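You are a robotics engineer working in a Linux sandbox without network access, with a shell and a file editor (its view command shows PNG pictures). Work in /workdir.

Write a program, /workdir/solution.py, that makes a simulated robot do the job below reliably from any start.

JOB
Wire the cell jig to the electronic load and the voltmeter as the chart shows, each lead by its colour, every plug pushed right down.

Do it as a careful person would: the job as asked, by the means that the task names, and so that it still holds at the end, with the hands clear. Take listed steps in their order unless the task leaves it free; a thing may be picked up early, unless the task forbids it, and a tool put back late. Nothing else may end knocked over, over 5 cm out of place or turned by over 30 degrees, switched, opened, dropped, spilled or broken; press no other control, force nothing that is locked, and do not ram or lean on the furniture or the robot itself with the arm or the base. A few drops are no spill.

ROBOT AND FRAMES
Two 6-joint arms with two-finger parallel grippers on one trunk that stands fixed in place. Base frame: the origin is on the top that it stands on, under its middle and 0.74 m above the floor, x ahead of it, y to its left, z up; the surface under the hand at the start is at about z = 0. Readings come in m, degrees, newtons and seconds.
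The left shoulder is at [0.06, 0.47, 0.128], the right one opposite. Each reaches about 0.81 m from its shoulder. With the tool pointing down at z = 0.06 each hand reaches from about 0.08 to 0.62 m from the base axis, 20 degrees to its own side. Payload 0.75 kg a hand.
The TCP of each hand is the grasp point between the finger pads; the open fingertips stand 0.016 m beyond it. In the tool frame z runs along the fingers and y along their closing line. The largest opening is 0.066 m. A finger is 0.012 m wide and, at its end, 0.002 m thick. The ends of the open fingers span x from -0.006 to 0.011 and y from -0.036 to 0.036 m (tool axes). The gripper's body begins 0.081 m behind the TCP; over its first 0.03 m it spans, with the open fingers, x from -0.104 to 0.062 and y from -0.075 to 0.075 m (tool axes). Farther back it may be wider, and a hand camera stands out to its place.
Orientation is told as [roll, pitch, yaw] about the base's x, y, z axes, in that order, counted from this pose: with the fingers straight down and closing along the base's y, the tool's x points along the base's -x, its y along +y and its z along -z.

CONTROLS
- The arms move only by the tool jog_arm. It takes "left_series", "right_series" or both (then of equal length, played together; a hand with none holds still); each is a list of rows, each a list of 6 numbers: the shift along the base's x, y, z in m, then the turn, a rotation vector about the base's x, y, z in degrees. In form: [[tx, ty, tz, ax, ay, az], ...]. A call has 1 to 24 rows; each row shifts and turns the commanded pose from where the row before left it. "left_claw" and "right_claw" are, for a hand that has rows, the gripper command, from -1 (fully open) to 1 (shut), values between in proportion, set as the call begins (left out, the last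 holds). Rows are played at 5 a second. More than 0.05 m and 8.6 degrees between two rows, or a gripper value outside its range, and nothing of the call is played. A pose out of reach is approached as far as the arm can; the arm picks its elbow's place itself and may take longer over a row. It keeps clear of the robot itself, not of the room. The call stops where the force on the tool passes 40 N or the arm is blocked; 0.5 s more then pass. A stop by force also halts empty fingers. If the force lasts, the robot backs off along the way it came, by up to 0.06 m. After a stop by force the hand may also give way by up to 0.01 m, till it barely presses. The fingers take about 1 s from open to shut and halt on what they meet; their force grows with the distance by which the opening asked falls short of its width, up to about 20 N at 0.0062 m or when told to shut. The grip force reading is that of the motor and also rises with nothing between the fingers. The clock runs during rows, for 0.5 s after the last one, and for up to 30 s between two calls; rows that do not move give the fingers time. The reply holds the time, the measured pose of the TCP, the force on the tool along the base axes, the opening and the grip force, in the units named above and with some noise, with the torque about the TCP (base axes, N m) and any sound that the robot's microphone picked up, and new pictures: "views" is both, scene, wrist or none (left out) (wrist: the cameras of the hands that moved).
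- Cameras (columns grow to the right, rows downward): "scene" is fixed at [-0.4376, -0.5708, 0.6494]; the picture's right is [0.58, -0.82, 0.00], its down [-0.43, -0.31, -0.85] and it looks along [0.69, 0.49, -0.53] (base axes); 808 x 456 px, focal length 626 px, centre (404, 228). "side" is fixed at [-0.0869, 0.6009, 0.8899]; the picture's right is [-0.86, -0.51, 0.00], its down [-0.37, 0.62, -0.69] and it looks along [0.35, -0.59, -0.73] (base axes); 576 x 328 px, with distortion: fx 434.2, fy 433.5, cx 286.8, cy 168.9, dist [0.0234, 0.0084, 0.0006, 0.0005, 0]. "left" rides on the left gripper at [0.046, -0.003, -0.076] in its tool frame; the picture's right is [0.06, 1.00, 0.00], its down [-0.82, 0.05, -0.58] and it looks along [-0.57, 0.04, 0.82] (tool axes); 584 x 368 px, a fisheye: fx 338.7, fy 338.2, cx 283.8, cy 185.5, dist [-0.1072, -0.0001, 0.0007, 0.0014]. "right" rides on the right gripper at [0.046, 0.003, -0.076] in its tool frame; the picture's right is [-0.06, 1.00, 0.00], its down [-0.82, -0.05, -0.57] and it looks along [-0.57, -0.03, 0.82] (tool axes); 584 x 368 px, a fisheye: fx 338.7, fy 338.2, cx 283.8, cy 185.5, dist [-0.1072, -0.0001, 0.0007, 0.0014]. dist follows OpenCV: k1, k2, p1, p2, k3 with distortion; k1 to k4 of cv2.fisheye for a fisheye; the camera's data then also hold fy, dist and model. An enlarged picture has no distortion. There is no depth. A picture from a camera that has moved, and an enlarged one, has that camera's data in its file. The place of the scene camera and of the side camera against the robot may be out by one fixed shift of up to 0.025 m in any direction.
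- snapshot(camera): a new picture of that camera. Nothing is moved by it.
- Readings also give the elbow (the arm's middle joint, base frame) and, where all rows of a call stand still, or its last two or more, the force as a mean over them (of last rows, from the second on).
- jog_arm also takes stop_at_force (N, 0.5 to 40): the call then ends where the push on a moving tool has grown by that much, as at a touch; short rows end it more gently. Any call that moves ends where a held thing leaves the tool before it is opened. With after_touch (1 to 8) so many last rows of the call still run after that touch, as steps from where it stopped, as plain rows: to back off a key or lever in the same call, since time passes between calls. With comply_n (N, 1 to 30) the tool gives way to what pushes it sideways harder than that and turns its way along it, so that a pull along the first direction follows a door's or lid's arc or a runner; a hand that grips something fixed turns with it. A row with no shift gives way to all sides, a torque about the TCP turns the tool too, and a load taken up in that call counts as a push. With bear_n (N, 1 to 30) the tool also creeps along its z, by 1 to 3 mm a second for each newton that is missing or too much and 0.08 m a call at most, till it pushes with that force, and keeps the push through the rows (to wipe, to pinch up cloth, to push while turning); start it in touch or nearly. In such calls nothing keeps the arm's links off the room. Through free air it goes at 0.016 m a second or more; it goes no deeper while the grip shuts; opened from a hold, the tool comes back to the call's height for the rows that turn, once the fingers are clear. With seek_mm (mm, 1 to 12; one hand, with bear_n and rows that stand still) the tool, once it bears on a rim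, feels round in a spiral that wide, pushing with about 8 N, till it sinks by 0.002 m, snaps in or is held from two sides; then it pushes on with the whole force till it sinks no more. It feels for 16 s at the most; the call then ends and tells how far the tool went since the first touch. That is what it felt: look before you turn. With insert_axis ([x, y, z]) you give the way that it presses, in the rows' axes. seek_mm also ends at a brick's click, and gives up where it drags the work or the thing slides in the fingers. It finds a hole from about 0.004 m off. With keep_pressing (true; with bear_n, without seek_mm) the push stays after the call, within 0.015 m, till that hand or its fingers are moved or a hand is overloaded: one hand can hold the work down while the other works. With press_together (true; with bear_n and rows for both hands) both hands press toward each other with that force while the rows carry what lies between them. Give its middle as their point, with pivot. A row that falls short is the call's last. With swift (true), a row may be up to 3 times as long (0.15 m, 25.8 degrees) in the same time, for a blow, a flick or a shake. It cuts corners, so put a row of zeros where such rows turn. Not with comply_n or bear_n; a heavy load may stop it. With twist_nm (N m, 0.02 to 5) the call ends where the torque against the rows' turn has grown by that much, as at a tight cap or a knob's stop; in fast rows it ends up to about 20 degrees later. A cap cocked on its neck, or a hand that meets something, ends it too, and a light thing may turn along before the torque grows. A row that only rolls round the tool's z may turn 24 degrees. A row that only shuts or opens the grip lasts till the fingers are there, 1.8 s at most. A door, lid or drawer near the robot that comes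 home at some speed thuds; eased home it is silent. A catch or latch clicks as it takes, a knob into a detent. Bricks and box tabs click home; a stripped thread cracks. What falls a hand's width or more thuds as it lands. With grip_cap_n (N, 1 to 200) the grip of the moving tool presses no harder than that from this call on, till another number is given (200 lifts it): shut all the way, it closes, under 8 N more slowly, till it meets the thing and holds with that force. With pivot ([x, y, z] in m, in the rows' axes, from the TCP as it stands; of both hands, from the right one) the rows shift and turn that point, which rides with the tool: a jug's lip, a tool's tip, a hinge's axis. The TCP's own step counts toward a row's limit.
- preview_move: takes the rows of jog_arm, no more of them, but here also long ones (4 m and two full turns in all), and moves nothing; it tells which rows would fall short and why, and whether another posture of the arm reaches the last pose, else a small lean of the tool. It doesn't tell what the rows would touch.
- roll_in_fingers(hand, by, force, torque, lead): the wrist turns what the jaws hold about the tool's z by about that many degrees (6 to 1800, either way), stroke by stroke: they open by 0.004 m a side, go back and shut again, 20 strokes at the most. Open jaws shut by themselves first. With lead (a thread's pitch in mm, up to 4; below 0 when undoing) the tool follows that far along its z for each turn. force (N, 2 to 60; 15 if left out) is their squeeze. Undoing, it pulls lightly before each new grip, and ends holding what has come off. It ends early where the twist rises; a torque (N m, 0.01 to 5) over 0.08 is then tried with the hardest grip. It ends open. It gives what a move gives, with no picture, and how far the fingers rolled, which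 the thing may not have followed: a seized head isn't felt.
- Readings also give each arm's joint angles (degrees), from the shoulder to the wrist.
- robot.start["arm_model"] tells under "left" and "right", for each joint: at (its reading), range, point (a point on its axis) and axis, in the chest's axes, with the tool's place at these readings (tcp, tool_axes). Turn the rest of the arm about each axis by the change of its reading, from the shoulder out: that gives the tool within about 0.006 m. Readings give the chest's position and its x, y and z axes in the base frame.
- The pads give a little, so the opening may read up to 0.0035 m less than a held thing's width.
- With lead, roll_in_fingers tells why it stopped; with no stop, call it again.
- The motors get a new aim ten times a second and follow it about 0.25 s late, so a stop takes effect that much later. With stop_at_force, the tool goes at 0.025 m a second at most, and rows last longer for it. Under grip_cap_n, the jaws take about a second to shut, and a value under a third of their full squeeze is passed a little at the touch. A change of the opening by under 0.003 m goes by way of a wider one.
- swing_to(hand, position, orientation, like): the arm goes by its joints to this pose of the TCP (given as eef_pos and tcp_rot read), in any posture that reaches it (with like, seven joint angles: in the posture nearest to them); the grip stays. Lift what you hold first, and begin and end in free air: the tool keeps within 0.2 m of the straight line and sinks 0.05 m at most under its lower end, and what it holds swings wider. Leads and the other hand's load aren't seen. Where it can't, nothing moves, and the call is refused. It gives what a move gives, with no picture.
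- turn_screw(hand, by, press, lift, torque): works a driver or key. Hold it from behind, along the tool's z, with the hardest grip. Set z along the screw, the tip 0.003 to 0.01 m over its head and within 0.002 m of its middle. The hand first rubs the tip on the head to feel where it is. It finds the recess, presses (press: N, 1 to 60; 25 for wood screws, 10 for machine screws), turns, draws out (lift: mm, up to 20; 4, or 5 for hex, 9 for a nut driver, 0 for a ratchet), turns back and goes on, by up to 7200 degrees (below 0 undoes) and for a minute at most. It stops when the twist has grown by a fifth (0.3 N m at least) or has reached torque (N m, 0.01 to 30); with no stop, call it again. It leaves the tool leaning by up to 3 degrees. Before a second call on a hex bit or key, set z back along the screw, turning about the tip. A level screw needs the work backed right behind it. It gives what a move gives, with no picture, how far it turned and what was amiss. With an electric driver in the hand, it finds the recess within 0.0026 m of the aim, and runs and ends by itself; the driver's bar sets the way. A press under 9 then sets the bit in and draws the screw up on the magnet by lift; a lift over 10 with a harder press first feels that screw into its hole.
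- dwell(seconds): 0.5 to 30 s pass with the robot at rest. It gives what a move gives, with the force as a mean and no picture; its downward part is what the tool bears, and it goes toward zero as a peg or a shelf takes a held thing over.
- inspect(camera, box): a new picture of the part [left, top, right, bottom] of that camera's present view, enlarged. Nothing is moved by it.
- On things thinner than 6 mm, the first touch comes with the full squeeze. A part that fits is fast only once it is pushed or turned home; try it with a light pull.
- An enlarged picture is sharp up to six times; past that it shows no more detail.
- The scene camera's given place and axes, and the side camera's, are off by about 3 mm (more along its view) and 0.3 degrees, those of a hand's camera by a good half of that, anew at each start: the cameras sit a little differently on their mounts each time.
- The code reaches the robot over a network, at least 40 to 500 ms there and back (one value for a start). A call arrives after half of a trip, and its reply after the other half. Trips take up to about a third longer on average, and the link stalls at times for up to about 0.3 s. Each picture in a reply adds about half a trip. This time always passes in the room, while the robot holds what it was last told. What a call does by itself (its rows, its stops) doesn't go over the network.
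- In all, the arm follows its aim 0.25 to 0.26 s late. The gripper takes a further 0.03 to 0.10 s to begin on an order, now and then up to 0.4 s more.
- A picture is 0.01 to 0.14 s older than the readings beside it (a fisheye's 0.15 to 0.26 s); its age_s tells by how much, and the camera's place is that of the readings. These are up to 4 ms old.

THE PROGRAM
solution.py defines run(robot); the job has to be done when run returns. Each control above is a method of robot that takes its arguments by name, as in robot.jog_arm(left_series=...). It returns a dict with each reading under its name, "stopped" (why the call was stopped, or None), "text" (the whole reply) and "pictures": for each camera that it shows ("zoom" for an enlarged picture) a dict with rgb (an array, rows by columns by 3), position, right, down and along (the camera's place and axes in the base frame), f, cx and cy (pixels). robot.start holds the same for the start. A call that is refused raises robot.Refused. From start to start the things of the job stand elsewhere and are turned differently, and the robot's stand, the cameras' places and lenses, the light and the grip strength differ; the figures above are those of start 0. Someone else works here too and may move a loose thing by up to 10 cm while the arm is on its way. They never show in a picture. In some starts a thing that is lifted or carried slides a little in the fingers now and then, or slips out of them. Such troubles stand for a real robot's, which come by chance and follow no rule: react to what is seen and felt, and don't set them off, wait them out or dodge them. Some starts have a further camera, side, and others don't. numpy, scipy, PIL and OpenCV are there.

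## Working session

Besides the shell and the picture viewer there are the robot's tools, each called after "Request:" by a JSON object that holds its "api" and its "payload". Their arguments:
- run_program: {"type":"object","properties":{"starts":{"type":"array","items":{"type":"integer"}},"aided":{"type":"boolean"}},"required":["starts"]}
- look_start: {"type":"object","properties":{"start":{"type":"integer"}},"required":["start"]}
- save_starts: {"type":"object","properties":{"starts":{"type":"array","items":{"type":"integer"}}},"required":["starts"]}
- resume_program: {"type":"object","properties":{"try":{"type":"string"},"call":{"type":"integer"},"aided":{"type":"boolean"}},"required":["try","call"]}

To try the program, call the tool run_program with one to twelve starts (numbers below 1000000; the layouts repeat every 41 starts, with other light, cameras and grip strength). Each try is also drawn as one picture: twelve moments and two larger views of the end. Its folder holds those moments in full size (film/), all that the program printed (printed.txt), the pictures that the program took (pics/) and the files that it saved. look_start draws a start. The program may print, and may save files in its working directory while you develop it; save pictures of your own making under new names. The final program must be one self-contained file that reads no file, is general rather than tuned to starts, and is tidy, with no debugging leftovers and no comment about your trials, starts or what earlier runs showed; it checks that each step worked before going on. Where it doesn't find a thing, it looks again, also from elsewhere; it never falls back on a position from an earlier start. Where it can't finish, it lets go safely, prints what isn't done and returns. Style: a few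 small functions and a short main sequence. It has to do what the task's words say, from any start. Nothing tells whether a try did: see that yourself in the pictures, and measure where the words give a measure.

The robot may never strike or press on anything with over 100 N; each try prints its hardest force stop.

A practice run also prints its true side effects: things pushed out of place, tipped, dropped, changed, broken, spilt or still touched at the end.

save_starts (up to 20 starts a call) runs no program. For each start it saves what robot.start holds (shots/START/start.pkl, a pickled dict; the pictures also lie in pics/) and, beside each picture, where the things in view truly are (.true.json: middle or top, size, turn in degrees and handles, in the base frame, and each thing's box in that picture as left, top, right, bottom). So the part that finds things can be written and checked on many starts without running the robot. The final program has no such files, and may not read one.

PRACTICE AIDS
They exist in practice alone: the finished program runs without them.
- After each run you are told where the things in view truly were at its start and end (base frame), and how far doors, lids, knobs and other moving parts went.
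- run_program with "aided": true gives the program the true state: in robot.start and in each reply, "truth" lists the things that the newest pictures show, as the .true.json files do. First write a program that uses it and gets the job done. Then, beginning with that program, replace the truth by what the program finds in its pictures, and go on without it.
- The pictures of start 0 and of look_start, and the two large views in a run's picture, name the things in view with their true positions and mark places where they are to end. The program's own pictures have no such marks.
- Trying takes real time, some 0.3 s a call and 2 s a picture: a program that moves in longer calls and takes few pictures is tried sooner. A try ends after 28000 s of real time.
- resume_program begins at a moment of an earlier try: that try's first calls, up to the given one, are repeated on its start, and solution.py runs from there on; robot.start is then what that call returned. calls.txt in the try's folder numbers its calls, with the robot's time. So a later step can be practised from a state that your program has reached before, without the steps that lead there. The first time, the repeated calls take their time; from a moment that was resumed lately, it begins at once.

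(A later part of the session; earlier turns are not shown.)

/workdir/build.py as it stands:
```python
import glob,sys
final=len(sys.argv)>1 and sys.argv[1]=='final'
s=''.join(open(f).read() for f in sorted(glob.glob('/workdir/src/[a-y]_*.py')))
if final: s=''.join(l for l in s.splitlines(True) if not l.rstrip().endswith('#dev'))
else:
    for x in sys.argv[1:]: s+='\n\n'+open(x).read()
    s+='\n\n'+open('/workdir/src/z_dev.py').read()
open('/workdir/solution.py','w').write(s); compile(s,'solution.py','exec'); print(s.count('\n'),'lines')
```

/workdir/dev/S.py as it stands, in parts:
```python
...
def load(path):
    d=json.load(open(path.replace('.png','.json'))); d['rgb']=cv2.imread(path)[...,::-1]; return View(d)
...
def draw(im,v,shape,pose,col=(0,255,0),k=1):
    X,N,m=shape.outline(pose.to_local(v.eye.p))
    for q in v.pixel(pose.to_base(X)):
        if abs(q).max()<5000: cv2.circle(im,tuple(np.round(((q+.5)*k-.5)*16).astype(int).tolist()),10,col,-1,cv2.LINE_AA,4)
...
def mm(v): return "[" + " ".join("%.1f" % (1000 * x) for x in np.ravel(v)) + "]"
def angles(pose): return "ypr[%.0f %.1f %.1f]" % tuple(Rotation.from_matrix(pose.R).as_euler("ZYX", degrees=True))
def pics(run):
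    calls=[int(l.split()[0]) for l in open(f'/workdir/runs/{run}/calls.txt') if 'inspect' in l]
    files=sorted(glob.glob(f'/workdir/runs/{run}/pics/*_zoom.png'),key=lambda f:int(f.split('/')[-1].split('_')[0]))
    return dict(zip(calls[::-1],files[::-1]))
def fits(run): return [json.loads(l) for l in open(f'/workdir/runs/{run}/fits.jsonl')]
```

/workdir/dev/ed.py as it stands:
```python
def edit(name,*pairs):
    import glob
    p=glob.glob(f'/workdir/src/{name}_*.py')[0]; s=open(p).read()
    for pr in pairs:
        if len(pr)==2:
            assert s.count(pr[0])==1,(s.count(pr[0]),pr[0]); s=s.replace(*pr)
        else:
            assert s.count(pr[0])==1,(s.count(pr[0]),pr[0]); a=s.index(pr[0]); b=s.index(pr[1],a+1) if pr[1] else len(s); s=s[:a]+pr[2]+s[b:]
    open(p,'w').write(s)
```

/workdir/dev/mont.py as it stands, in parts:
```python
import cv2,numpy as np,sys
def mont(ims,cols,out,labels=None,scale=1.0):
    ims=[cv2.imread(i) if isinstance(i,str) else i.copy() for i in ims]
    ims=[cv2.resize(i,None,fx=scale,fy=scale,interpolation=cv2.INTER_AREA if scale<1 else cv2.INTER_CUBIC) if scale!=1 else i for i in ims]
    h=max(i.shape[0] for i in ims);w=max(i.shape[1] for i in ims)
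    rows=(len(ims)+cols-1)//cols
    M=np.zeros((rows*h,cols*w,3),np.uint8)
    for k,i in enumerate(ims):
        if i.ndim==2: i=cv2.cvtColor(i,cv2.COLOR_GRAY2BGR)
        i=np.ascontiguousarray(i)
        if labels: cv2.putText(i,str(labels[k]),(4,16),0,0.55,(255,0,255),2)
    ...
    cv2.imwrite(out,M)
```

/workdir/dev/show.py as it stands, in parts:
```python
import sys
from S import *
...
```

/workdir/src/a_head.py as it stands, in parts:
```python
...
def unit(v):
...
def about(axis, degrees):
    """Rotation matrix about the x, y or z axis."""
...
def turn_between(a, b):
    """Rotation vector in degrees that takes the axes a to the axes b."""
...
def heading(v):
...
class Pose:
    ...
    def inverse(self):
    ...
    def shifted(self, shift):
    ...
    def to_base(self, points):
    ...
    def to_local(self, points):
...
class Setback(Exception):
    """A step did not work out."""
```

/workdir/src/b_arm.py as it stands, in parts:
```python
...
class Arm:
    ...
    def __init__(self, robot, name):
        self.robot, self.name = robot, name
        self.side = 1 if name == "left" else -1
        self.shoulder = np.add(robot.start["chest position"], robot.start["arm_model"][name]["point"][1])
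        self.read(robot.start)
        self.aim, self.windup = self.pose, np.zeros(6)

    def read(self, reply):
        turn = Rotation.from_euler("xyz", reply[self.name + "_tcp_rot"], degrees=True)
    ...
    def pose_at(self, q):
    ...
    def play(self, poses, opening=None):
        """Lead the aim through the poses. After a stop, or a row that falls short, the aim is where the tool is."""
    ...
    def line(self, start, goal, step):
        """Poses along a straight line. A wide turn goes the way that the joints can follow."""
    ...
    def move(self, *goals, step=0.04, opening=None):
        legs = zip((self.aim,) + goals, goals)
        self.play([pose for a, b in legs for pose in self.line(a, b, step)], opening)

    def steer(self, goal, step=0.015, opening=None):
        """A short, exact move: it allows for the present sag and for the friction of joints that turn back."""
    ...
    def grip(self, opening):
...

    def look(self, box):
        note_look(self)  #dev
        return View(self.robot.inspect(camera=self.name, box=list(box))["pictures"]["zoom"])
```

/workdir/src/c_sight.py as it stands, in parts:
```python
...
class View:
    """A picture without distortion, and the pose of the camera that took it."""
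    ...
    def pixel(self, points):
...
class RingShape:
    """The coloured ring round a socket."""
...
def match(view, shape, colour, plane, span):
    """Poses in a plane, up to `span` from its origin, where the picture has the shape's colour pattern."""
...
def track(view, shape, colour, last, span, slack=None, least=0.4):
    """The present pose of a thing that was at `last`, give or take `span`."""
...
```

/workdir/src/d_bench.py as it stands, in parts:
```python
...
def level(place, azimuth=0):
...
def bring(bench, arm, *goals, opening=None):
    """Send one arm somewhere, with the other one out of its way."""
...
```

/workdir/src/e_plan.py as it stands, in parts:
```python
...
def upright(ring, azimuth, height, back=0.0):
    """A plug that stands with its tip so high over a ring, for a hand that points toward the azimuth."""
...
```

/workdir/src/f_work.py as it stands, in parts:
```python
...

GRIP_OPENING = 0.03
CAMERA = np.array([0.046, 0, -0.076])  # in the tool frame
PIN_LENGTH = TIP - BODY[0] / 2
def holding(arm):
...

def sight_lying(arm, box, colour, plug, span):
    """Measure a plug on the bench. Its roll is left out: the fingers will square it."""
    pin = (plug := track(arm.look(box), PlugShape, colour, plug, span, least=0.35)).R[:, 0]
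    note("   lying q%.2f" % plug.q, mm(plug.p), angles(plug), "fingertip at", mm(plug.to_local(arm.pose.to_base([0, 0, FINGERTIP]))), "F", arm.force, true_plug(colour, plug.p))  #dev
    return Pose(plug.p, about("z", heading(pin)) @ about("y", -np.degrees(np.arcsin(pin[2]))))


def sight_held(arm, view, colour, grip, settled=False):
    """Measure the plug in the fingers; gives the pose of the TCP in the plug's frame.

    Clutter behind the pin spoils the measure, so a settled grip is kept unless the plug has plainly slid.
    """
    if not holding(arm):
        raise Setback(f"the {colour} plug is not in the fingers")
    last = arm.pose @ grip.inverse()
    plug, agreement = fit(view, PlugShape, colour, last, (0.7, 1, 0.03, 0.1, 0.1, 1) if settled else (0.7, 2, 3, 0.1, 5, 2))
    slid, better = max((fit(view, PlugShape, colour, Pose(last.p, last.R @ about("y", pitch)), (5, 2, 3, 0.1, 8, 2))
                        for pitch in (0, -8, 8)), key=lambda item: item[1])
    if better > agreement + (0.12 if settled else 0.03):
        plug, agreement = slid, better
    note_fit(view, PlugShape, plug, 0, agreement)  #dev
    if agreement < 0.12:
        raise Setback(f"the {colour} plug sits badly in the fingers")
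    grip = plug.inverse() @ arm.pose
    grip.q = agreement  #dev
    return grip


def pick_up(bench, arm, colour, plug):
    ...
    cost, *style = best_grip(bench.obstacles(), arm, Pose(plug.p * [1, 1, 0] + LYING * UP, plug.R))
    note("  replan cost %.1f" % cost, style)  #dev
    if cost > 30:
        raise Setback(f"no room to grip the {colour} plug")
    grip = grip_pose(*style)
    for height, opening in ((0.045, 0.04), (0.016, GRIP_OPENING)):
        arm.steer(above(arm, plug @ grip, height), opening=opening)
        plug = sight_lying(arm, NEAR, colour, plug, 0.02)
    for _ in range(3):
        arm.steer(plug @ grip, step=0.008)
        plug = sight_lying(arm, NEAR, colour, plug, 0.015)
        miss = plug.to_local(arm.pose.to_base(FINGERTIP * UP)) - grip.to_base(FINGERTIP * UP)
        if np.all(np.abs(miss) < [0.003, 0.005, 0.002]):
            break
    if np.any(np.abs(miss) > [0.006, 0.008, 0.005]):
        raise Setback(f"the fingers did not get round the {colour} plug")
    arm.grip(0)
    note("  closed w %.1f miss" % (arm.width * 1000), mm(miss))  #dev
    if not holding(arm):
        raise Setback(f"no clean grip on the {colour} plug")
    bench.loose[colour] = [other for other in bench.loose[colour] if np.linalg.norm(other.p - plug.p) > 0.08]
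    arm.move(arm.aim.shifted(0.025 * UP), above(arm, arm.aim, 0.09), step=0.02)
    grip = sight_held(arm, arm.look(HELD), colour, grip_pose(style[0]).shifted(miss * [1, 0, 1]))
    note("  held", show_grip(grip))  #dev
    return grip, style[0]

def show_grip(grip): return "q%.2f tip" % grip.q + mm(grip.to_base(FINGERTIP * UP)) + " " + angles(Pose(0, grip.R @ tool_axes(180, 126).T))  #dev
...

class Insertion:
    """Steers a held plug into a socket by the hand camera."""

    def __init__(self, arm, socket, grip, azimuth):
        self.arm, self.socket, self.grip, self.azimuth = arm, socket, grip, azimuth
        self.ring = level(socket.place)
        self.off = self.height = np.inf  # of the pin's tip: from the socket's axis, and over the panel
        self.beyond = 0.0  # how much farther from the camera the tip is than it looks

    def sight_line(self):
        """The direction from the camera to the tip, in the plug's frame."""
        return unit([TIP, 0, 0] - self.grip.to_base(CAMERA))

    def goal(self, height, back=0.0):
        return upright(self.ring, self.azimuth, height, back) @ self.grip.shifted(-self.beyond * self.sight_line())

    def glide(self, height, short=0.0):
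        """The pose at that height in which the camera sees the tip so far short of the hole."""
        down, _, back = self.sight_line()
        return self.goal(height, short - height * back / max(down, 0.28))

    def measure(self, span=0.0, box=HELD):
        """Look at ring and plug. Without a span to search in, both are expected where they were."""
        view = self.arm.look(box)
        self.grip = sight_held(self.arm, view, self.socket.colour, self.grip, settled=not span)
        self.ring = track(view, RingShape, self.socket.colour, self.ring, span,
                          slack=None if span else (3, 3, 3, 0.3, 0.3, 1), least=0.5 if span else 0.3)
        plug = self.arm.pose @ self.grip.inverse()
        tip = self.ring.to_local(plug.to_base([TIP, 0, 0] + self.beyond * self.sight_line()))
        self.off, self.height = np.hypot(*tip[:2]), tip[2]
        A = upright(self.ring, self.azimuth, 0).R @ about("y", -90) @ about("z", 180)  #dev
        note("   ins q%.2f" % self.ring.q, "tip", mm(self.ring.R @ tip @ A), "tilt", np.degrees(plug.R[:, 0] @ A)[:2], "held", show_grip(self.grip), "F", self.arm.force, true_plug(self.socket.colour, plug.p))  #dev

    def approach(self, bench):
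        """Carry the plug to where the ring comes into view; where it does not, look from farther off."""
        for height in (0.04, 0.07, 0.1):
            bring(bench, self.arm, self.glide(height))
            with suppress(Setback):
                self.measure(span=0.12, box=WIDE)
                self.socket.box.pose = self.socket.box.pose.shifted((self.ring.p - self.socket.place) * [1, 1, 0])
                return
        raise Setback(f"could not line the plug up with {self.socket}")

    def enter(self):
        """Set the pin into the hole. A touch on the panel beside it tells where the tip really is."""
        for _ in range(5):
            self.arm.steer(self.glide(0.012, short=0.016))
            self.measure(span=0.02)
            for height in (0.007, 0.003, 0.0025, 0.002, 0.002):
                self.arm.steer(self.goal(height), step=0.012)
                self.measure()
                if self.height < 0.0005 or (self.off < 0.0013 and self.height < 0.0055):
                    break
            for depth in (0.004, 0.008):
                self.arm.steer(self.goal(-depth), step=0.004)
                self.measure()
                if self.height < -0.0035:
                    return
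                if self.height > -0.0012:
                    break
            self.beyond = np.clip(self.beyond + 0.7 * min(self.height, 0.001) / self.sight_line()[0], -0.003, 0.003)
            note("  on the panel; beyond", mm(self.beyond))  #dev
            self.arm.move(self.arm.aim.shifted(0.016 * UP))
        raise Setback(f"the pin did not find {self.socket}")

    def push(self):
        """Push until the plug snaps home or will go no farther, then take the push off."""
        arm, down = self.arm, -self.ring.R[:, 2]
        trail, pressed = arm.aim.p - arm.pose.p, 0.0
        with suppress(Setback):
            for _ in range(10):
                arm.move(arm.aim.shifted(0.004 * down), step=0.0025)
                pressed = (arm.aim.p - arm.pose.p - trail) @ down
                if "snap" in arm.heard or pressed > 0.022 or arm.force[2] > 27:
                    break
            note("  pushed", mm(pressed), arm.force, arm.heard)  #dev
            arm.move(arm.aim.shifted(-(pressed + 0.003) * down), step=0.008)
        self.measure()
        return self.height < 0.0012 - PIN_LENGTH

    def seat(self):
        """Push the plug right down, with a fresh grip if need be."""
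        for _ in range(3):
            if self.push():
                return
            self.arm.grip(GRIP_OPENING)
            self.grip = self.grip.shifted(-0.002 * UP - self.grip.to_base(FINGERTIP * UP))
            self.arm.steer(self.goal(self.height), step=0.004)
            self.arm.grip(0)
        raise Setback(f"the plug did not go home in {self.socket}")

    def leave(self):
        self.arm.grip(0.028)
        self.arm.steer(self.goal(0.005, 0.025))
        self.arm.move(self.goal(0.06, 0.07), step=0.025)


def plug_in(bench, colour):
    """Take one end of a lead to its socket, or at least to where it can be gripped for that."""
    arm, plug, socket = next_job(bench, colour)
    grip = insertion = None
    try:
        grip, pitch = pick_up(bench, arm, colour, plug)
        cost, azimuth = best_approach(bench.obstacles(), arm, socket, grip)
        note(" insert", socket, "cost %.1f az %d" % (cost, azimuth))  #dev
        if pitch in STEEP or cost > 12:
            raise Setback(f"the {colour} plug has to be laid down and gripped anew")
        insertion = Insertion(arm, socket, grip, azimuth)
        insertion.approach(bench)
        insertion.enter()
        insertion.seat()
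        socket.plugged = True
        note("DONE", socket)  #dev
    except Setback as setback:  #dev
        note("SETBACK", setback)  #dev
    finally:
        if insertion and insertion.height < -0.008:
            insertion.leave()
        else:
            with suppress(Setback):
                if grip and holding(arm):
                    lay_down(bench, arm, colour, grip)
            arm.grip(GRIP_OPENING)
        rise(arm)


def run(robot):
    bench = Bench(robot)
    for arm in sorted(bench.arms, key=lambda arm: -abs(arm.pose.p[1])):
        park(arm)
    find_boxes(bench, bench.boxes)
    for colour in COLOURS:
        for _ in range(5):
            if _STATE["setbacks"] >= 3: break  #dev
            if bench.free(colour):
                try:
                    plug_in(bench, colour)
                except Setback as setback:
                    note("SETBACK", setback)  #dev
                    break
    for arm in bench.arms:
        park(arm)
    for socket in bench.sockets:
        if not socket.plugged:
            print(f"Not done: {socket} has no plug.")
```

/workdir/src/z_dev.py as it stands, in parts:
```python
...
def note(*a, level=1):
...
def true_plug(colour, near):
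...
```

```bash
cd /workdir/dev && cat > part.sh <<'E'
awk -v a=$2 -v b=$3 '$1>=a && $1<=b' /workdir/runs/$1/log${4:-}.txt | sed 's/  */ /g; s/\[ /[/g; s/^ //' | cut -d' ' -f1,3- | cut -c1-${5:-190}
E
sh part.sh 011_start7 78 87 2; sh part.sh 011_start1 30 35 2;  sh part.sh 011_start6 196 202 2; python show.py 011_start7 82 84 86 92 94 96 s0.6 c3 2>&1 | tail -1
```

```text
78 mv r 12 [201.3 -329.9 337.2] trail [1.3 0.1 -2.8] F [0.8 0.3 -5.9] w 27.9 q [38 -21 91 8 120 42]
79 mv l 6 [247.1 134.9 343.3] trail [-1.1 1.4 3.3] F [-5.8 9. -8.9] w 66.0 q [-59 12 52 -4 118 -60]
80 plugs black [215.3 136.8 7.0] 99
80 option the black socket of the load left 1.4 1.4
80 pick left black cost 1.2 [126, -16, -7]
81 mv l 13 [211.7 129.7 125.9] trail [-0.9 2.0 8.1] F [0.1 -2.2 3.7] w 66.0 q [-75 26 81 17 105 19]
82 track plug black 0.79 [217.3 141.6 4.2] ypr[101 -2.3 -2.9] moved [2.0 4.8 -2.8]
82 lying q0.79 [217.3 141.6 4.2] ypr[101 -2.3 -2.9] fingertip at [2.3 -1.9 108.8] F [0.1 -2.2 3.7] TRUE [0.222, 0.136, 0.007] tilt 90
82 replan cost 1.6 [126, -8, -14]
83 mv l 5 [216.2 131.3 60.0] trail [0.7 1.7 8.7] F [0.6 -1.5 3.7] w 40.1 q [-75 33 84 19 99 6]
84 track plug black 0.63 [223.2 143.4 -3.6] ypr[102 -5.2 -5.7] moved [5.9 1.8 -7.8]
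84 lying q0.63 [223.2 143.4 -3.6] ypr[102 -5.2 -5.7] fingertip at [3.7 -0.5 51.6] F [0.6 -1.5 3.7] TRUE [0.222, 0.136, 0.007] tilt 90
85 mv l 3 [219.1 134.2 20.7] trail [-2.6 5.3 6.2] F [-2.7 9. 2.5] w 29.9 q [-74 38 84 19 97 3]
86 track plug black 0.31 [221.5 137.3 12.1] ypr[100 -1.6 1.4] moved [-1.7 -6.0 15.8]
86 SETBACK lost sight of the black plug
87 mv l 1 [219.4 133.5 20.6] trail [-2.3 4.6 6.1] F [-2.8 7.7 1.9] w 29.9 q [-74 38 84 19 97 3]
30 held q0.47 tip[-0.1 -0.5 -6.5] ypr[-1 -0.9 -0.0]
30 insert the black socket of the jig cost 0.2 az 0
31 mv r 16 [306.1 -85.9 114.8] trail [-1.7 -7.4 -1.0] F [-3.5 -9.1 1.1] w 12.7 q [77 16 106 -62 62 111]
32 track ring black 0.92 [398.5 -93.6 23.1] ypr[0 1.7 5.0] moved [9.6 -14.7 -10.9]
32 ins q0.92 tip [-86.3 12.0 46.5] tilt [2.7 -5.9] held q0.38 tip[-0.2 0.7 -5.8] ypr[-1 -2.0 -0.0] F [-3.5 -9.1 1.1] TRUE [0.315, -0.077, 0.107] tilt 7
33 mv r 5 [354.8 -96.2 79.1] trail [-2.2 -1.3 2.7] F [0.3 2.3 4. ] w 12.7 q [69 19 110 -68 48 119]
34 track ring black 0.47 [436.0 -104.6 6.8] ypr[-0 -3.7 3.2] moved [37.5 -11.0 -16.3]
34 SETBACK lost sight of the black ring
34 lay down at [310.0 -180.0 6.9] ypr[-92 0.0 0.0]
35 mv r 1 [352.9 -100.1 96.8] trail [-4.1 -5.2 -13.2] F [0.5 -0.4 -6.3] w 12.7 q [69 16 109 -64 50 112]
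196 mv r 16 [304.2 -167.3 122.7] trail [-0.6 -0.9 0.5] F [2.3 9.9 -2.1] w 12.9 q [75 3 124 -66 58 114]
197 track ring blue 0.99 [384.5 -172.3 28.7] ypr[0 2.0 6.0] moved [-8.7 -4.9 -11.3]
197 ins q0.99 tip [-72.7 8.2 48.3] tilt [0.8 -7. ] held q0.53 tip[-1.2 -1.3 -2.9] ypr[0 0.6 0.0] F [2.3 9.9 -2.1] TRUE [0.321, -0.166, 0.114] tilt 8
198 mv r 4 [336.4 -177.5 86.1] trail [-0.0 -1.0 7.9] F [0.2 1.9 4.4] w 12.9 q [67 6 129 -77 47 129]
199 track ring blue 0.82 [384.9 -174.1 32.0] ypr[0 2.0 6.2] moved [0.5 -1.8 3.3]
199 ins q0.82 tip [-40.1 1.9 10.3] tilt [0.7 0.1] held q0.49 tip[-1.0 -0.5 -3.2] ypr[0 0.3 0.0] F [0.2 1.9 4.4] TRUE [0.353, -0.173, 0.078] tilt 4
200 mv r 4 [374.8 -180.6 78.7] trail [-3.6 -5.2 2.6] F [-5.5 -7. 2.1] w 12.9 q [60 10 126 -80 42 127]
201 track ring blue 0.06 [385.3 -176.7 33.5] ypr[0 2.0 6.2] moved [0.4 -2.6 1.6]
201 SETBACK lost sight of the blue ring
201 lay down at [310.0 -150.0 6.9] ypr[-96 0.0 0.0]
202 mv r 1 [376.1 -178.2 103.6] trail [-2.3 -2.8 -6.4] F [0. 0. -7.1] w 12.9 q [60 6 124 -73 43 116]
```

View /workdir/dev/v/a.png

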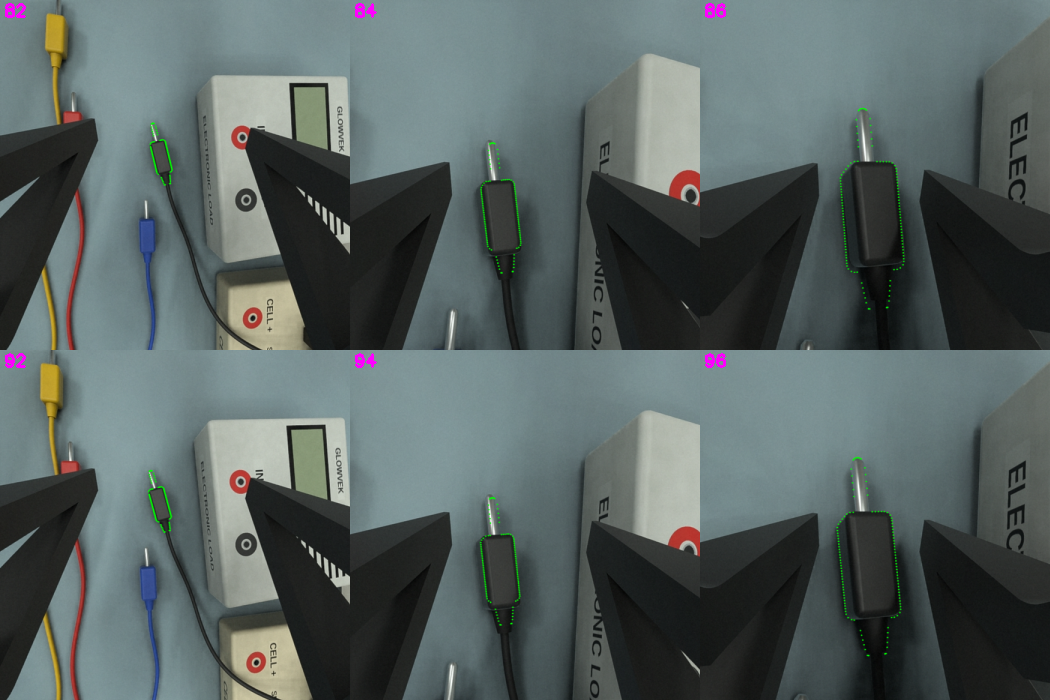

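```bash
cd /workdir/dev && cat mont.py; cat > zoom.py <<'E'
import sys
from S import *
from mont import mont
ims=[]
for a in sys.argv[1:]:
    if 'start' in a: run=a; F=fits(run); continue
    n=int(a); v=load(pics(run)[n]); k=2
    im=cv2.resize((255*(v.rgb[...,::-1]/255)**0.55).astype(np.uint8),None,fx=k,fy=k,interpolation=cv2.INTER_CUBIC)
    fs=[f for f in F if f['n']==n]
    for f in fs: draw(im,v,globals()[f['shape']],Pose(np.array(f['p']),np.array(f['R'])),k=k)
    p=np.mean([f['p'] for f in fs],0); c=v.pixel(p)*k; s=v.f/v.eye.to_local(p)[2]*k*0.04
    M=np.array([[500/s/2,0,150-c[0]*500/s/2],[0,500/s/2,250-c[1]*500/s/2]])
    ims.append(cv2.warpAffine(im,M,(300,500),flags=cv2.INTER_AREA))
cv2.imwrite('v/a.png',np.hstack(ims))
E
python zoom.py 011_start7 84 86 96 011_start1 101
```

```text
import cv2,numpy as np,sys
def mont(ims,cols,out,labels=None,scale=1.0):
    ims=[cv2.imread(i) if isinstance(i,str) else i.copy() for i in ims]
    ims=[cv2.resize(i,None,fx=scale,fy=scale,interpolation=cv2.INTER_AREA if scale<1 else cv2.INTER_CUBIC) if scale!=1 else i for i in ims]
    h=max(i.shape[0] for i in ims);w=max(i.shape[1] for i in ims)
    rows=(len(ims)+cols-1)//cols
    M=np.zeros((rows*h,cols*w,3),np.uint8)
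    for k,i in enumerate(ims):
        if i.ndim==2: i=cv2.cvtColor(i,cv2.COLOR_GRAY2BGR)
        i=np.ascontiguousarray(i)
        if labels: cv2.putText(i,str(labels[k]),(4,16),0,0.55,(255,0,255),2)
        M[k//cols*h:k//cols*h+i.shape[0],k%cols*w:k%cols*w+i.shape[1]]=i
    cv2.imwrite(out,M)
```

View /workdir/dev/v/a.png

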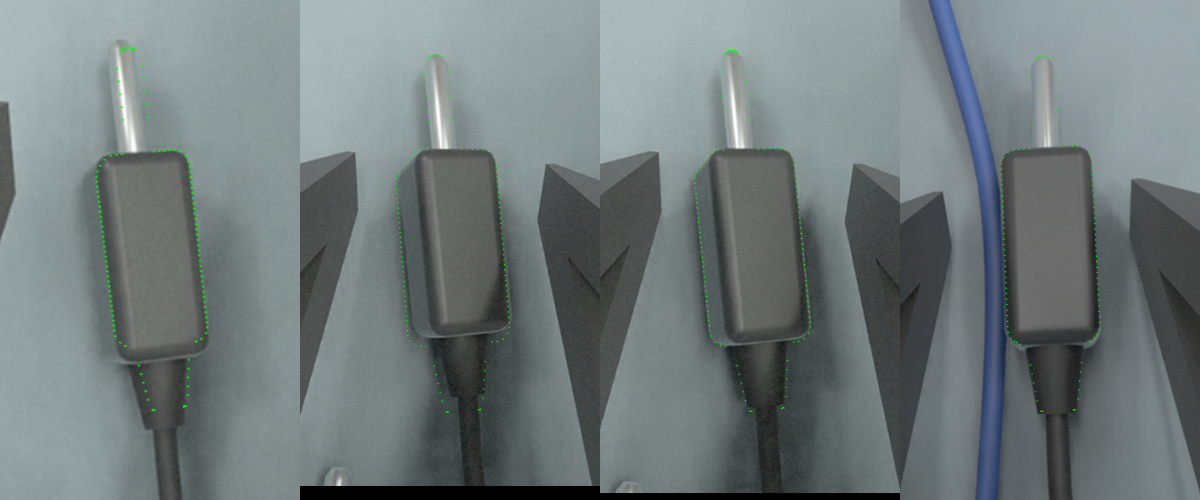

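```bash
cd /workdir/dev && cat > show.py <<'E'
import sys
from S import *
from mont import mont
scale=0.6; cols=4; ims=[]; ns=[]
for a in sys.argv[1:]:
    if 'start' in a: run=a; F=fits(run); P=pics(run)
    elif a[0]=='s': scale=float(a[1:])
    elif a[0]=='c': cols=int(a[1:])
    else:
        lo,hi=(a.split('-')*2)[:2]
        for n in sorted(k for k in P if int(lo)<=k<=int(hi)):
            v=load(P[n]); im=v.rgb[...,::-1].astype(np.uint8).copy()
            for f in F:
                if f['n']==n: draw(im,v,globals()[f['shape']],Pose(np.array(f['p']),np.array(f['R'])))
            ims.append(im); ns.append(n)
mont(ims,min(cols,len(ims)),'/workdir/dev/v/a.png',ns,scale)
E
python show.py 011_start1 32 34 011_start6 199 201 011_start8 27-31 50 s0.5; sh part.sh 011_start8 24 33 2 150
```

```text
24 mv r 2 [290.3 -235.4 29.4] trail [-0.2 0.9 4.6] F [0.8 3.2 4.2] w 29.9 q [62 23 108 -29 78 -26]
25 track plug black 0.66 [294.6 -244.9 4.1] ypr[-93 -2.2 7.0] moved [0.4 0.2 0.2]
25 lying q0.66 [294.6 -244.9 4.1] ypr[-93 -2.2 7.0] fingertip at [0.4 1.0 12.9] F [0.8 3.2 4.2] TRUE [0.294, -0.242, 0.007] tilt 90
26 mv r 2 [290.5 -235.3 18.2] trail [-0.6 1.2 8.2] F [-1.5 1.2 12.7] w 30.3 q [62 24 109 -30 76 -24]
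27 track plug black 0.64 [294.9 -245.0 3.8] ypr[-93 -2.6 7.1] moved [0.3 -0.1 -0.3]
27 lying q0.64 [294.9 -245.0 3.8] ypr[-93 -2.6 7.1] fingertip at [-0.3 -0.4 2.0] F [-1.5 1.2 12.7] TRUE [0.294, -0.242, 0.007] tilt 90
28 mv r 1 [290.5 -235.1 18.0] trail [-2.9 -1.0 10.8] F [-7.8 -8.4 20.4] w 30.6 q [62 24 109 -30 76 -25]
29 track plug black 0.64 [294.9 -244.9 3.6] ypr[-93 -3.0 7.2] moved [-0.1 0.1 -0.2]
29 lying q0.64 [294.9 -244.9 3.6] ypr[-93 -3.0 7.2] fingertip at [-0.4 -0.3 2.1] F [-7.8 -8.4 20.4] TRUE [0.294, -0.242, 0.007] tilt 90
30 mv r 1 [290.6 -234.8 17.6] trail [-3.6 -0.3 14.5] F [-9.6 -10. 27.2] w 30.6 q [62 25 108 -30 77 -25]
31 track plug black 0.62 [294.9 -245.2 3.0] ypr[-93 -3.4 5.8] moved [-0.0 -0.2 -0.6]
31 lying q0.62 [294.9 -245.2 3.0] ypr[-93 -3.4 5.8] fingertip at [-0.7 -0.3 2.4] F [-9.6 -10. 27.2] TRUE [0.294, -0.242, 0.007] tilt 90
32 mv r 1 [285.7 -236.1 17.1] trail [-8.5 -1.6 14.0] F [3.1 7.3 2.3] w 15.0 q [63 25 108 -29 78 -25] !! stopped in row 1 (right hand): the force on th
32 SETBACK the right arm did not get where it was sent
33 mv r 1 [287.1 -235.6 17.8] trail [1.4 0.5 0.7] F [0.7 1.6 1.1] w 29.2 q [63 25 108 -29 78 -26]
```

View /workdir/dev/v/a.png

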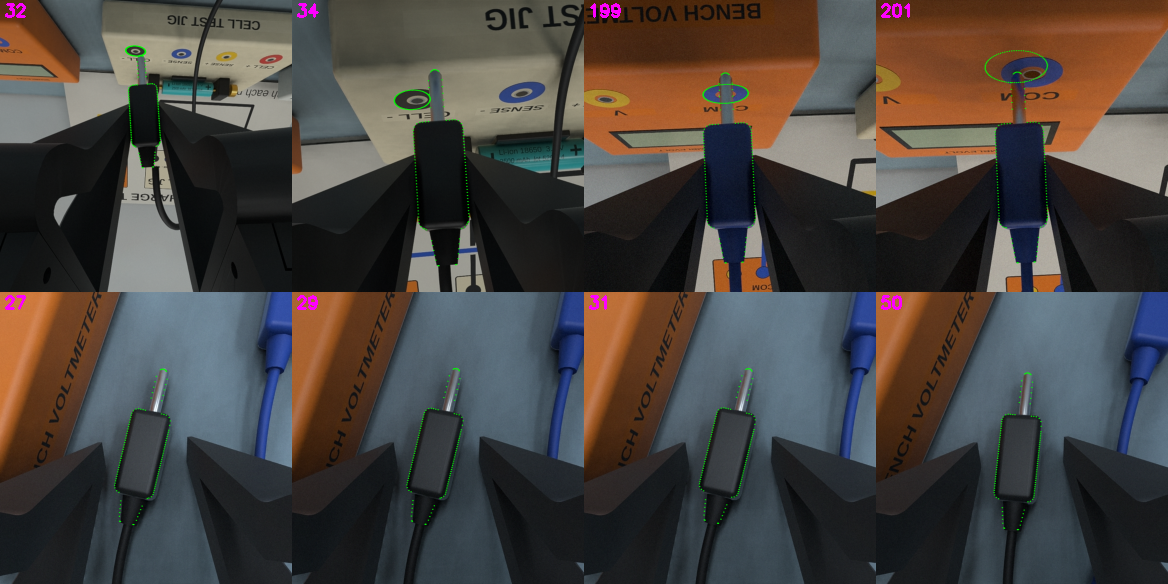

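```bash
cd /workdir/dev && cat > t7.py <<'E'
from S import *
for run,a,b,c in (('011_start1',32,34,'black'),('011_start6',199,201,'blue'),('011_start6',227,229,'blue')):
    F=fits(run); f=[f for f in F if f['n']==a and f['shape']=='RingShape'][-1]
    last=Pose(np.array(f['p']),np.array(f['R'])); v=load(pics(run)[b])
    print(run,b,'last',mm(last.p))
    for g,s in [(last,0)]+match(v,RingShape,c,last,0.02):
        for slack in (RingShape.slack,(5,5,5,1,1,1)):
            p,q=fit(v,RingShape,c,g,slack); print('  guess',mm(g.p-last.p),'%.2f'%s,'->',mm(p.p-last.p),'%.2f'%q,angles(p))
E
python t7.py
```

```text
011_start1 34 last [398.5 -93.6 23.1]
  guess [0.0 0.0 0.0] 0.00 -> [2.4 2.8 -1.8] 0.07 ypr[0 2.9 4.8]
  guess [0.0 0.0 0.0] 0.00 -> [0.2 3.1 -0.7] 0.05 ypr[0 1.8 5.0]
  guess [7.0 -8.0 -0.9] 0.50 -> [37.5 -11.0 -16.3] 0.47 ypr[-0 -3.7 3.2]
  guess [7.0 -8.0 -0.9] 0.50 -> [3.0 -7.1 1.4] 0.68 ypr[0 1.4 4.2]
011_start6 201 last [384.9 -174.1 32.0]
  guess [0.0 0.0 0.0] 0.00 -> [0.8 1.9 3.9] 0.89 ypr[0 1.9 6.4]
  guess [0.0 0.0 0.0] 0.00 -> [0.9 1.9 3.9] 0.89 ypr[0 1.9 6.4]
  guess [8.5 2.5 -0.0] 1.28 -> [0.9 1.9 3.9] 0.89 ypr[0 1.9 6.4]
  guess [8.5 2.5 -0.0] 1.28 -> [0.9 1.9 3.8] 0.89 ypr[0 1.9 6.4]
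011_start6 229 last [386.3 -177.4 30.7]
  guess [0.0 0.0 0.0] 0.00 -> [0.2 2.9 3.7] 0.88 ypr[0 1.9 6.4]
  guess [0.0 0.0 0.0] 0.00 -> [0.2 2.9 3.6] 0.88 ypr[0 1.9 6.4]
  guess [10.0 2.5 -0.1] 0.78 -> [0.2 2.9 3.6] 0.88 ypr[0 1.9 6.4]
  guess [10.0 2.5 -0.1] 0.78 -> [0.3 2.9 3.6] 0.88 ypr[0 1.9 6.4]
```

```bash
cd /workdir/dev && cat > t8.py <<'E'
import sys
from S import *
import pickle
class R: start=pickle.load(open('/workdir/shots/6/start.pkl','rb'))
for run in sys.argv[1:]:
    M=[json.loads(l) for l in open(f'/workdir/runs/{run}/moves.jsonl')]; P=pics(run); out=[]
    for n,f in sorted(P.items()):
        m=[m for m in M if m['n']==n-1]
        if not m: continue
        m=m[0]; a=Arm(R,m['arm']); pose=a.pose_at(np.array(m['q'])); d=json.load(open(f.replace('.png','.json')))
        eye=Pose(np.array(d['position']),Rotation.from_matrix(np.transpose([d[k] for k in ("right","down","along")])).as_matrix())
        rel=pose.inverse()@eye
        out.append((n,m['arm'],rel,d.get('age_s')))
    for arm in ('left','right'):
        o=[x for x in out if x[1]==arm]; p=np.array([x[2].p for x in o])*1000; r=np.array([turn_between(o[0][2].R,x[2].R) for x in o])
        dp=np.linalg.norm(p-np.median(p,0),axis=1); dr=np.linalg.norm(r-np.median(r,0),axis=1)
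        print(run,arm,np.median(p,0),'dp pct',np.percentile(dp,[50,80,95,100]).round(2),'dr',np.percentile(dr,[50,80,95,100]).round(2),'age',min(x[3] for x in o),max(x[3] for x in o))
E
python t8.py 011_start6 011_start1 011_start7 011_start8
```

```text
011_start6 left [ 46.343   -2.2663 -75.7242] dp pct [0.41 0.75 1.32 1.61] dr [0.13 0.18 0.22 0.26] age 0.156 0.188
011_start6 right [ 46.3846   3.2656 -76.3024] dp pct [0.42 0.63 0.78 1.2 ] dr [0.08 0.11 0.16 0.17] age 0.195 0.224
011_start1 left [ 46.1442  -2.6816 -75.8699] dp pct [0.5  0.73 0.89 1.  ] dr [0.11 0.16 0.18 0.3 ] age 0.207 0.236
011_start1 right [ 46.0637   2.5705 -76.3527] dp pct [0.48 0.91 1.2  1.39] dr [0.1  0.14 0.16 0.38] age 0.219 0.251
011_start7 left [ 45.5048  -2.4352 -75.9438] dp pct [0.91 1.43 1.86 2.11] dr [0.09 0.18 0.3  0.51] age 0.199 0.227
011_start7 right [ 45.948    3.1984 -75.8293] dp pct [0.74 1.21 1.41 1.66] dr [0.11 0.14 0.17 0.17] age 0.229 0.258
011_start8 left [ 45.8672  -2.4165 -76.4842] dp pct [0.63 0.85 1.37 1.54] dr [0.05 0.11 0.2  0.22] age 0.209 0.228
011_start8 right [ 46.3417   3.088  -76.578 ] dp pct [0.41 0.8  1.2  1.34] dr [0.1  0.17 0.33 0.48] age 0.223 0.256
```

```bash
cd /workdir && cat > solution.py <<'E'
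import numpy as np
np.set_printoptions(precision=2,suppress=True)
def run(robot):
    robot.jog_arm(left_series=[[-0.01,0,0.01,0,0,0]]*3)
    for d in ([-0.015,0,0.005],[0,0,0.015],[0,0.004,0],[-0.03,0,0.02]):
        s=1
        for n in (0,1,2,3):
            r=robot.jog_arm(left_series=[[s*x for x in d]+[0,0,0]]*2+[[0]*6]*n); s=-s
            a=np.array(r['left_eef_pos']); b=np.array(robot.dwell(seconds=0.5)['left_eef_pos']); c=np.array(robot.dwell(seconds=2)['left_eef_pos'])
            print(n,(b-a)*1000,(c-b)*1000,end=' | ')
        print()
E
```

```text
(no output)
```

Request:
{"api": "resume_program", "payload": {"try": "011_start6", "call": 39}}

```text
start 6: the program ran to its end; ended at 135 s after 49 calls; force stops 0; side effects: black test plug is still touched; picture: runs/013_start6/film.png
truly, at the start (base frame, m): red test lead middle [0.261, 0.17, 0.003]; red banana plug middle [0.284, 0.392, 0.007], turned -103.0 degrees; red banana plug middle [0.238, -0.053, 0.007], turned -103.0 degrees; black test lead middle [0.3, 0.069, 0.003]; black banana plug middle [0.259, 0.287, 0.007], turned 140.0 degrees; black banana plug middle [0.34, -0.15, 0.007], turned 143.0 degrees; yellow test lead middle [0.183, -0.051, 0.003]; yellow banana plug middle [0.224, 0.169, 0.007], turned -108.0 degrees; yellow banana plug middle [0.142, -0.271, 0.007], turned -109.0 degrees; blue test lead middle [0.301, -0.026, 0.004]; blue banana plug middle [0.337, 0.187, 0.007], turned 103.0 degrees; blue banana plug middle [0.325, -0.245, 0.007], turned -46.0 degrees; bench voltmeter middle [0.435, -0.197, 0.02], turned -89.0 degrees; cell test jig middle [0.442, 0.025, 0.029], turned -90.0 degrees; electronic load middle [0.445, 0.22, 0.023], turned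 -91.0 degrees; wiring chart middle [0.627, -0.011, 0.133], turned -90.0 degrees
truly, at the end (base frame, m): red test lead middle [0.263, 0.169, 0.003]; red banana plug middle [0.283, 0.392, 0.007], turned 108.0 degrees; red banana plug middle [0.238, -0.053, 0.007], turned -92.0 degrees; black test lead middle [0.355, 0.065, 0.063]; black banana plug middle [0.372, 0.198, 0.1], turned 180.0 degrees; black banana plug middle [0.336, -0.129, 0.007], turned -40.0 degrees; yellow test lead middle [0.183, -0.051, 0.003]; yellow banana plug middle [0.224, 0.169, 0.007], turned -108.0 degrees; yellow banana plug middle [0.142, -0.271, 0.007], turned -109.0 degrees; blue test lead middle [0.324, -0.027, 0.004]; blue banana plug middle [0.341, 0.195, 0.007], turned -152.0 degrees; blue banana plug middle [0.326, -0.248, 0.007], turned -13.0 degrees; electronic load middle [0.445, 0.22, 0.023], turned -91.0 degrees; cell test jig middle [0.442, 0.025, 0.029], turned -90.0 degrees; cell sensing card middle [0.383, 0.483, 0.026], turned -90.0 degrees; green terminal plug middle [0.325, 0.483, 0.019], turned -90.0 degrees
0 [-0.1  0.7  0.1] [-0.1  0.4  0. ] | 1 [ 0.2 -0.2  0.1] [ 0.1 -0.4  0.1] | 2 [-0.1  0.1  0.1] [-0.1  0.3  0.1] | 3 [ 0.1 -0.2  0.1] [ 0.2 -0.3  0.2] | 
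0 [0.1 0.  0.3] [ 0.3 -0.1  0.9] | 1 [-0.1  0.1 -0.2] [-0.3  0.1 -0.6] | 2 [ 0.1 -0.1  0.3] [ 0.2 -0.2  0.9] | 3 [ 0.   0.1 -0.2] [-0.2  0.4 -0.8] | 
0 [-0.1  0.2  0. ] [-0.1  0.2  0. ] | 1 [ 0.1 -0.1  0.2] [ 0.2 -0.4  0.2] | 2 [0.  0.1 0. ] [-0.1  0.1  0.2] | 3 [ 0.  -0.1  0.1] [ 0.2 -0.3  0.2] | 
0 [ 0.   0.7 -0.3] [-0.1  0.3  0. ] | 1 [ 0.3 -0.2  0.2] [ 0.1 -0.4  0. ] | 2 [-0.1  0.2  0. ] [-0.1  0.3  0. ] | 3 [ 0.1 -0.3  0.2] [ 0.2 -0.3  0. ] |
```

```bash
cd /workdir/dev && python - <<'E'
from ed import edit
edit('b',
("        self.aim, self.windup = self.pose, np.zeros(6)\n","        self.aim, self.windup = self.pose, np.zeros(6)\n        self.mount = View(robot.start[\"pictures\"][name]).eye.inverse() @ self.pose\n"),
("        self.play([pose for a, b in legs for pose in self.line(a, b, step)], opening)\n","        self.play([pose for a, b in legs for pose in self.line(a, b, step)] + [goals[-1]], opening)\n"),
("    def look(self, box):",None,'''    def seek(self, direction, force):
        """Bear down in that direction, feel round for a hole and push into it."""
        reply = self.robot.jog_arm(**{self.name + "_series": [[0] * 6] * 2},
                                   bear_n=force, seek_mm=5, insert_axis=direction.tolist())
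        self.read(reply)
        self.aim, self.windup = self.pose, np.zeros(6)
        note("  seek", force, self.heard, reply["stopped"], [l for l in reply["text"].split("\\n") if "first touch" in l])  #dev

    def look(self, box):
        """An enlarged picture from the hand camera. The arm creeps at rest, so its pose is taken anew."""
        view = View(self.robot.inspect(camera=self.name, box=list(box))["pictures"]["zoom"])
        self.pose = view.eye @ self.mount
        return view


'''))
edit('f',
("GRIP_OPENING = 0.03\n","GRIP_OPENING = 0.028\n"),
("def sight_lying(","def sight_held",'''def sight_lying(arm, box, colour, plug, span):
    """Measure a plug on the bench. Its roll is left out: the fingers will square it."""
    plug = track(arm.look(box), PlugShape, colour, plug, span, least=0.35 if box is WIDE else 0.2)
    note("   lying q%.2f" % plug.q, mm(plug.p), angles(plug), "fingertip at", mm(plug.to_local(arm.pose.to_base([0, 0, FINGERTIP]))), "F", arm.force, true_plug(colour, plug.p))  #dev
    return Pose(plug.p, about("z", heading(plug.R[:, 0])) @ about("y", -np.degrees(np.arcsin(plug.R[2, 0]))))


'''),
("    for _ in range(3):\n        arm.steer(plug @ grip, step=0.008)","    arm.grip(0)\n    note(",'''    drag, trail = arm.force[2], arm.aim.p - arm.pose.p
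    for _ in range(3):
        arm.steer(plug @ grip, step=0.008)
        touched = arm.force[2] > max(drag, 3) + 4
        if touched:
            note("  touched", arm.force)  #dev
            arm.move(Pose(arm.pose.p + trail + 0.005 * UP, arm.aim.R))
        plug = sight_lying(arm, NEAR, colour, plug, 0.015)
        miss = plug.to_local(arm.pose.to_base(FINGERTIP * UP)) - grip.to_base(FINGERTIP * UP)
        if touched or np.all(np.abs(miss) < [0.003, 0.005, 0.002]):
            break
    if np.any(np.abs(miss) > [0.006, 0.008, 0.007]):
        raise Setback(f"the fingers did not get round the {colour} plug")
'''),
("class Insertion:","def plug_in(",'''class Insertion:
    """Steers a held plug into a socket by the hand camera."""

    def __init__(self, bench, arm, socket, grip, azimuth):
        self.bench, self.arm, self.socket, self.grip, self.azimuth = bench, arm, socket, grip, azimuth
        self.ring = level(socket.place)

    @property
    def tip(self):
        """The place of the pin's tip in the frame of the ring."""
        return self.ring.to_local((self.arm.pose @ self.grip.inverse()).to_base([TIP, 0, 0]))

    @property
    def entered(self):
        return self.tip[2] < -0.005 and np.hypot(*self.tip[:2]) < 0.008

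    def goal(self, height, back=0.0):
        return upright(self.ring, self.azimuth, height, back) @ self.grip

    def glide(self, height, short=0.0):
        """The pose at that height in which the camera sees the tip so far short of the hole."""
        down, _, back = unit([TIP, 0, 0] - self.grip.to_base(CAMERA))
        return self.goal(height, short - height * back / max(down, 0.28))

    def measure(self, span, slack, box=HELD, settled=False):
        view = self.arm.look(box)
        self.grip = sight_held(self.arm, view, self.socket.colour, self.grip, settled)
        self.ring = track(view, RingShape, self.socket.colour, self.ring, span, slack, least=0.3 if settled else 0.45)
        plug = self.arm.pose @ self.grip.inverse(); A = upright(self.ring, self.azimuth, 0).R @ about("y", -90) @ about("z", 180)  #dev
        note("   ins q%.2f" % self.ring.q, "tip", mm(self.ring.R @ self.tip @ A), "tilt", np.degrees(plug.R[:, 0] @ A)[:2], "held", show_grip(self.grip), "F", self.arm.force, true_plug(self.socket.colour, plug.p))  #dev

    def find_ring(self):
        """Carry the plug to where the ring comes into view; where it does not, look from farther off."""
        for height, span in ((0.04, 0.045), (0.07, 0.06), (0.1, 0.12)):
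            bring(self.bench, self.arm, self.glide(height))
            with suppress(Setback):
                self.measure(span, RingShape.slack, WIDE)
                self.socket.box.pose = self.socket.box.pose.shifted((self.ring.p - self.socket.place) * [1, 1, 0])
                return
            if not holding(self.arm):
                break
        raise Setback(f"could not line the plug up with {self.socket}")

    def line_up(self):
        """Bring the tip to just over the hole."""
        self.find_ring()
        self.arm.steer(self.glide(0.012, short=0.016))
        self.measure(0.02, (5, 5, 5, 2, 2, 1))
        for height in (0.007, 0.004, 0.004, 0.004):
            self.arm.steer(self.goal(height), step=0.012)
            self.measure(0.012, (5, 5, 5, 0.3, 0.3, 1), settled=True)
            if np.hypot(*self.tip[:2]) < 0.0018 and self.tip[2] < 0.007:
                return

    def regrip(self):
        """Take the standing plug by the middle of its body again."""
        height = self.tip[2]
        self.arm.grip(GRIP_OPENING)
        self.grip = self.grip.shifted(-0.002 * UP - self.grip.to_base(FINGERTIP * UP))
        self.arm.steer(self.goal(height), step=0.004)
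        self.arm.grip(0)

    def seat(self):
        """Set the pin into the hole and push the plug right down."""
        for force in (20, 22, 25, 28, 28):
            with suppress(Setback):
              try:  #dev
                self.regrip() if self.entered else self.line_up()
                self.arm.seek(-self.ring.R[:, 2], force)
                snapped = "snap" in self.arm.heard
                with suppress(Setback):
                    self.measure(0, (5, 5, 5, 0.3, 0.3, 1), settled=True)
                if self.tip[2] + PIN_LENGTH < (0.005 if snapped else 0.001):
                    return
              except Setback as setback: note("  retry:", setback)  #dev
            if not self.entered:
                self.arm.move(self.arm.aim.shifted(0.025 * UP))
                if not holding(self.arm):
                    break
        raise Setback(f"the plug did not go home in {self.socket}")

    def leave(self):
        self.arm.grip(GRIP_OPENING)
        self.arm.steer(self.goal(0.005, 0.025))
        self.arm.move(self.goal(0.06, 0.07), step=0.025)


'''),
("Insertion(arm, socket, grip, azimuth)\n        insertion.approach(bench)\n        insertion.enter()\n","Insertion(bench, arm, socket, grip, azimuth)\n"),
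("insertion.height < -0.008","insertion.entered"),
('_STATE["setbacks"] >= 3','_STATE["setbacks"] >= 4'),
)
E
cd .. && python build.py; cat > dev/brief.sh <<'E'
for d in /workdir/runs/$1_start*; do echo "== $(basename $d)"; grep -E "${2:-SETBACK|END|!! stop|short|DONE|retry|seek|lay down|touched}" $d/log.txt | sed 's/  */ /g; s/^ //; s/ (the readings.*//; s/the \([a-z]*\) socket of the/\1/; s/stopped in row . ([a-z]* hand): //; s/; the commanded pose is now the measured one//; s/it sank and bears again, or is held from two sides/sank/; s/the [a-z]* tool went since the first touch: //' | cut -d' ' -f1,3- | cut -c1-${3:-200}; done
E
```

```text
975 lines
```

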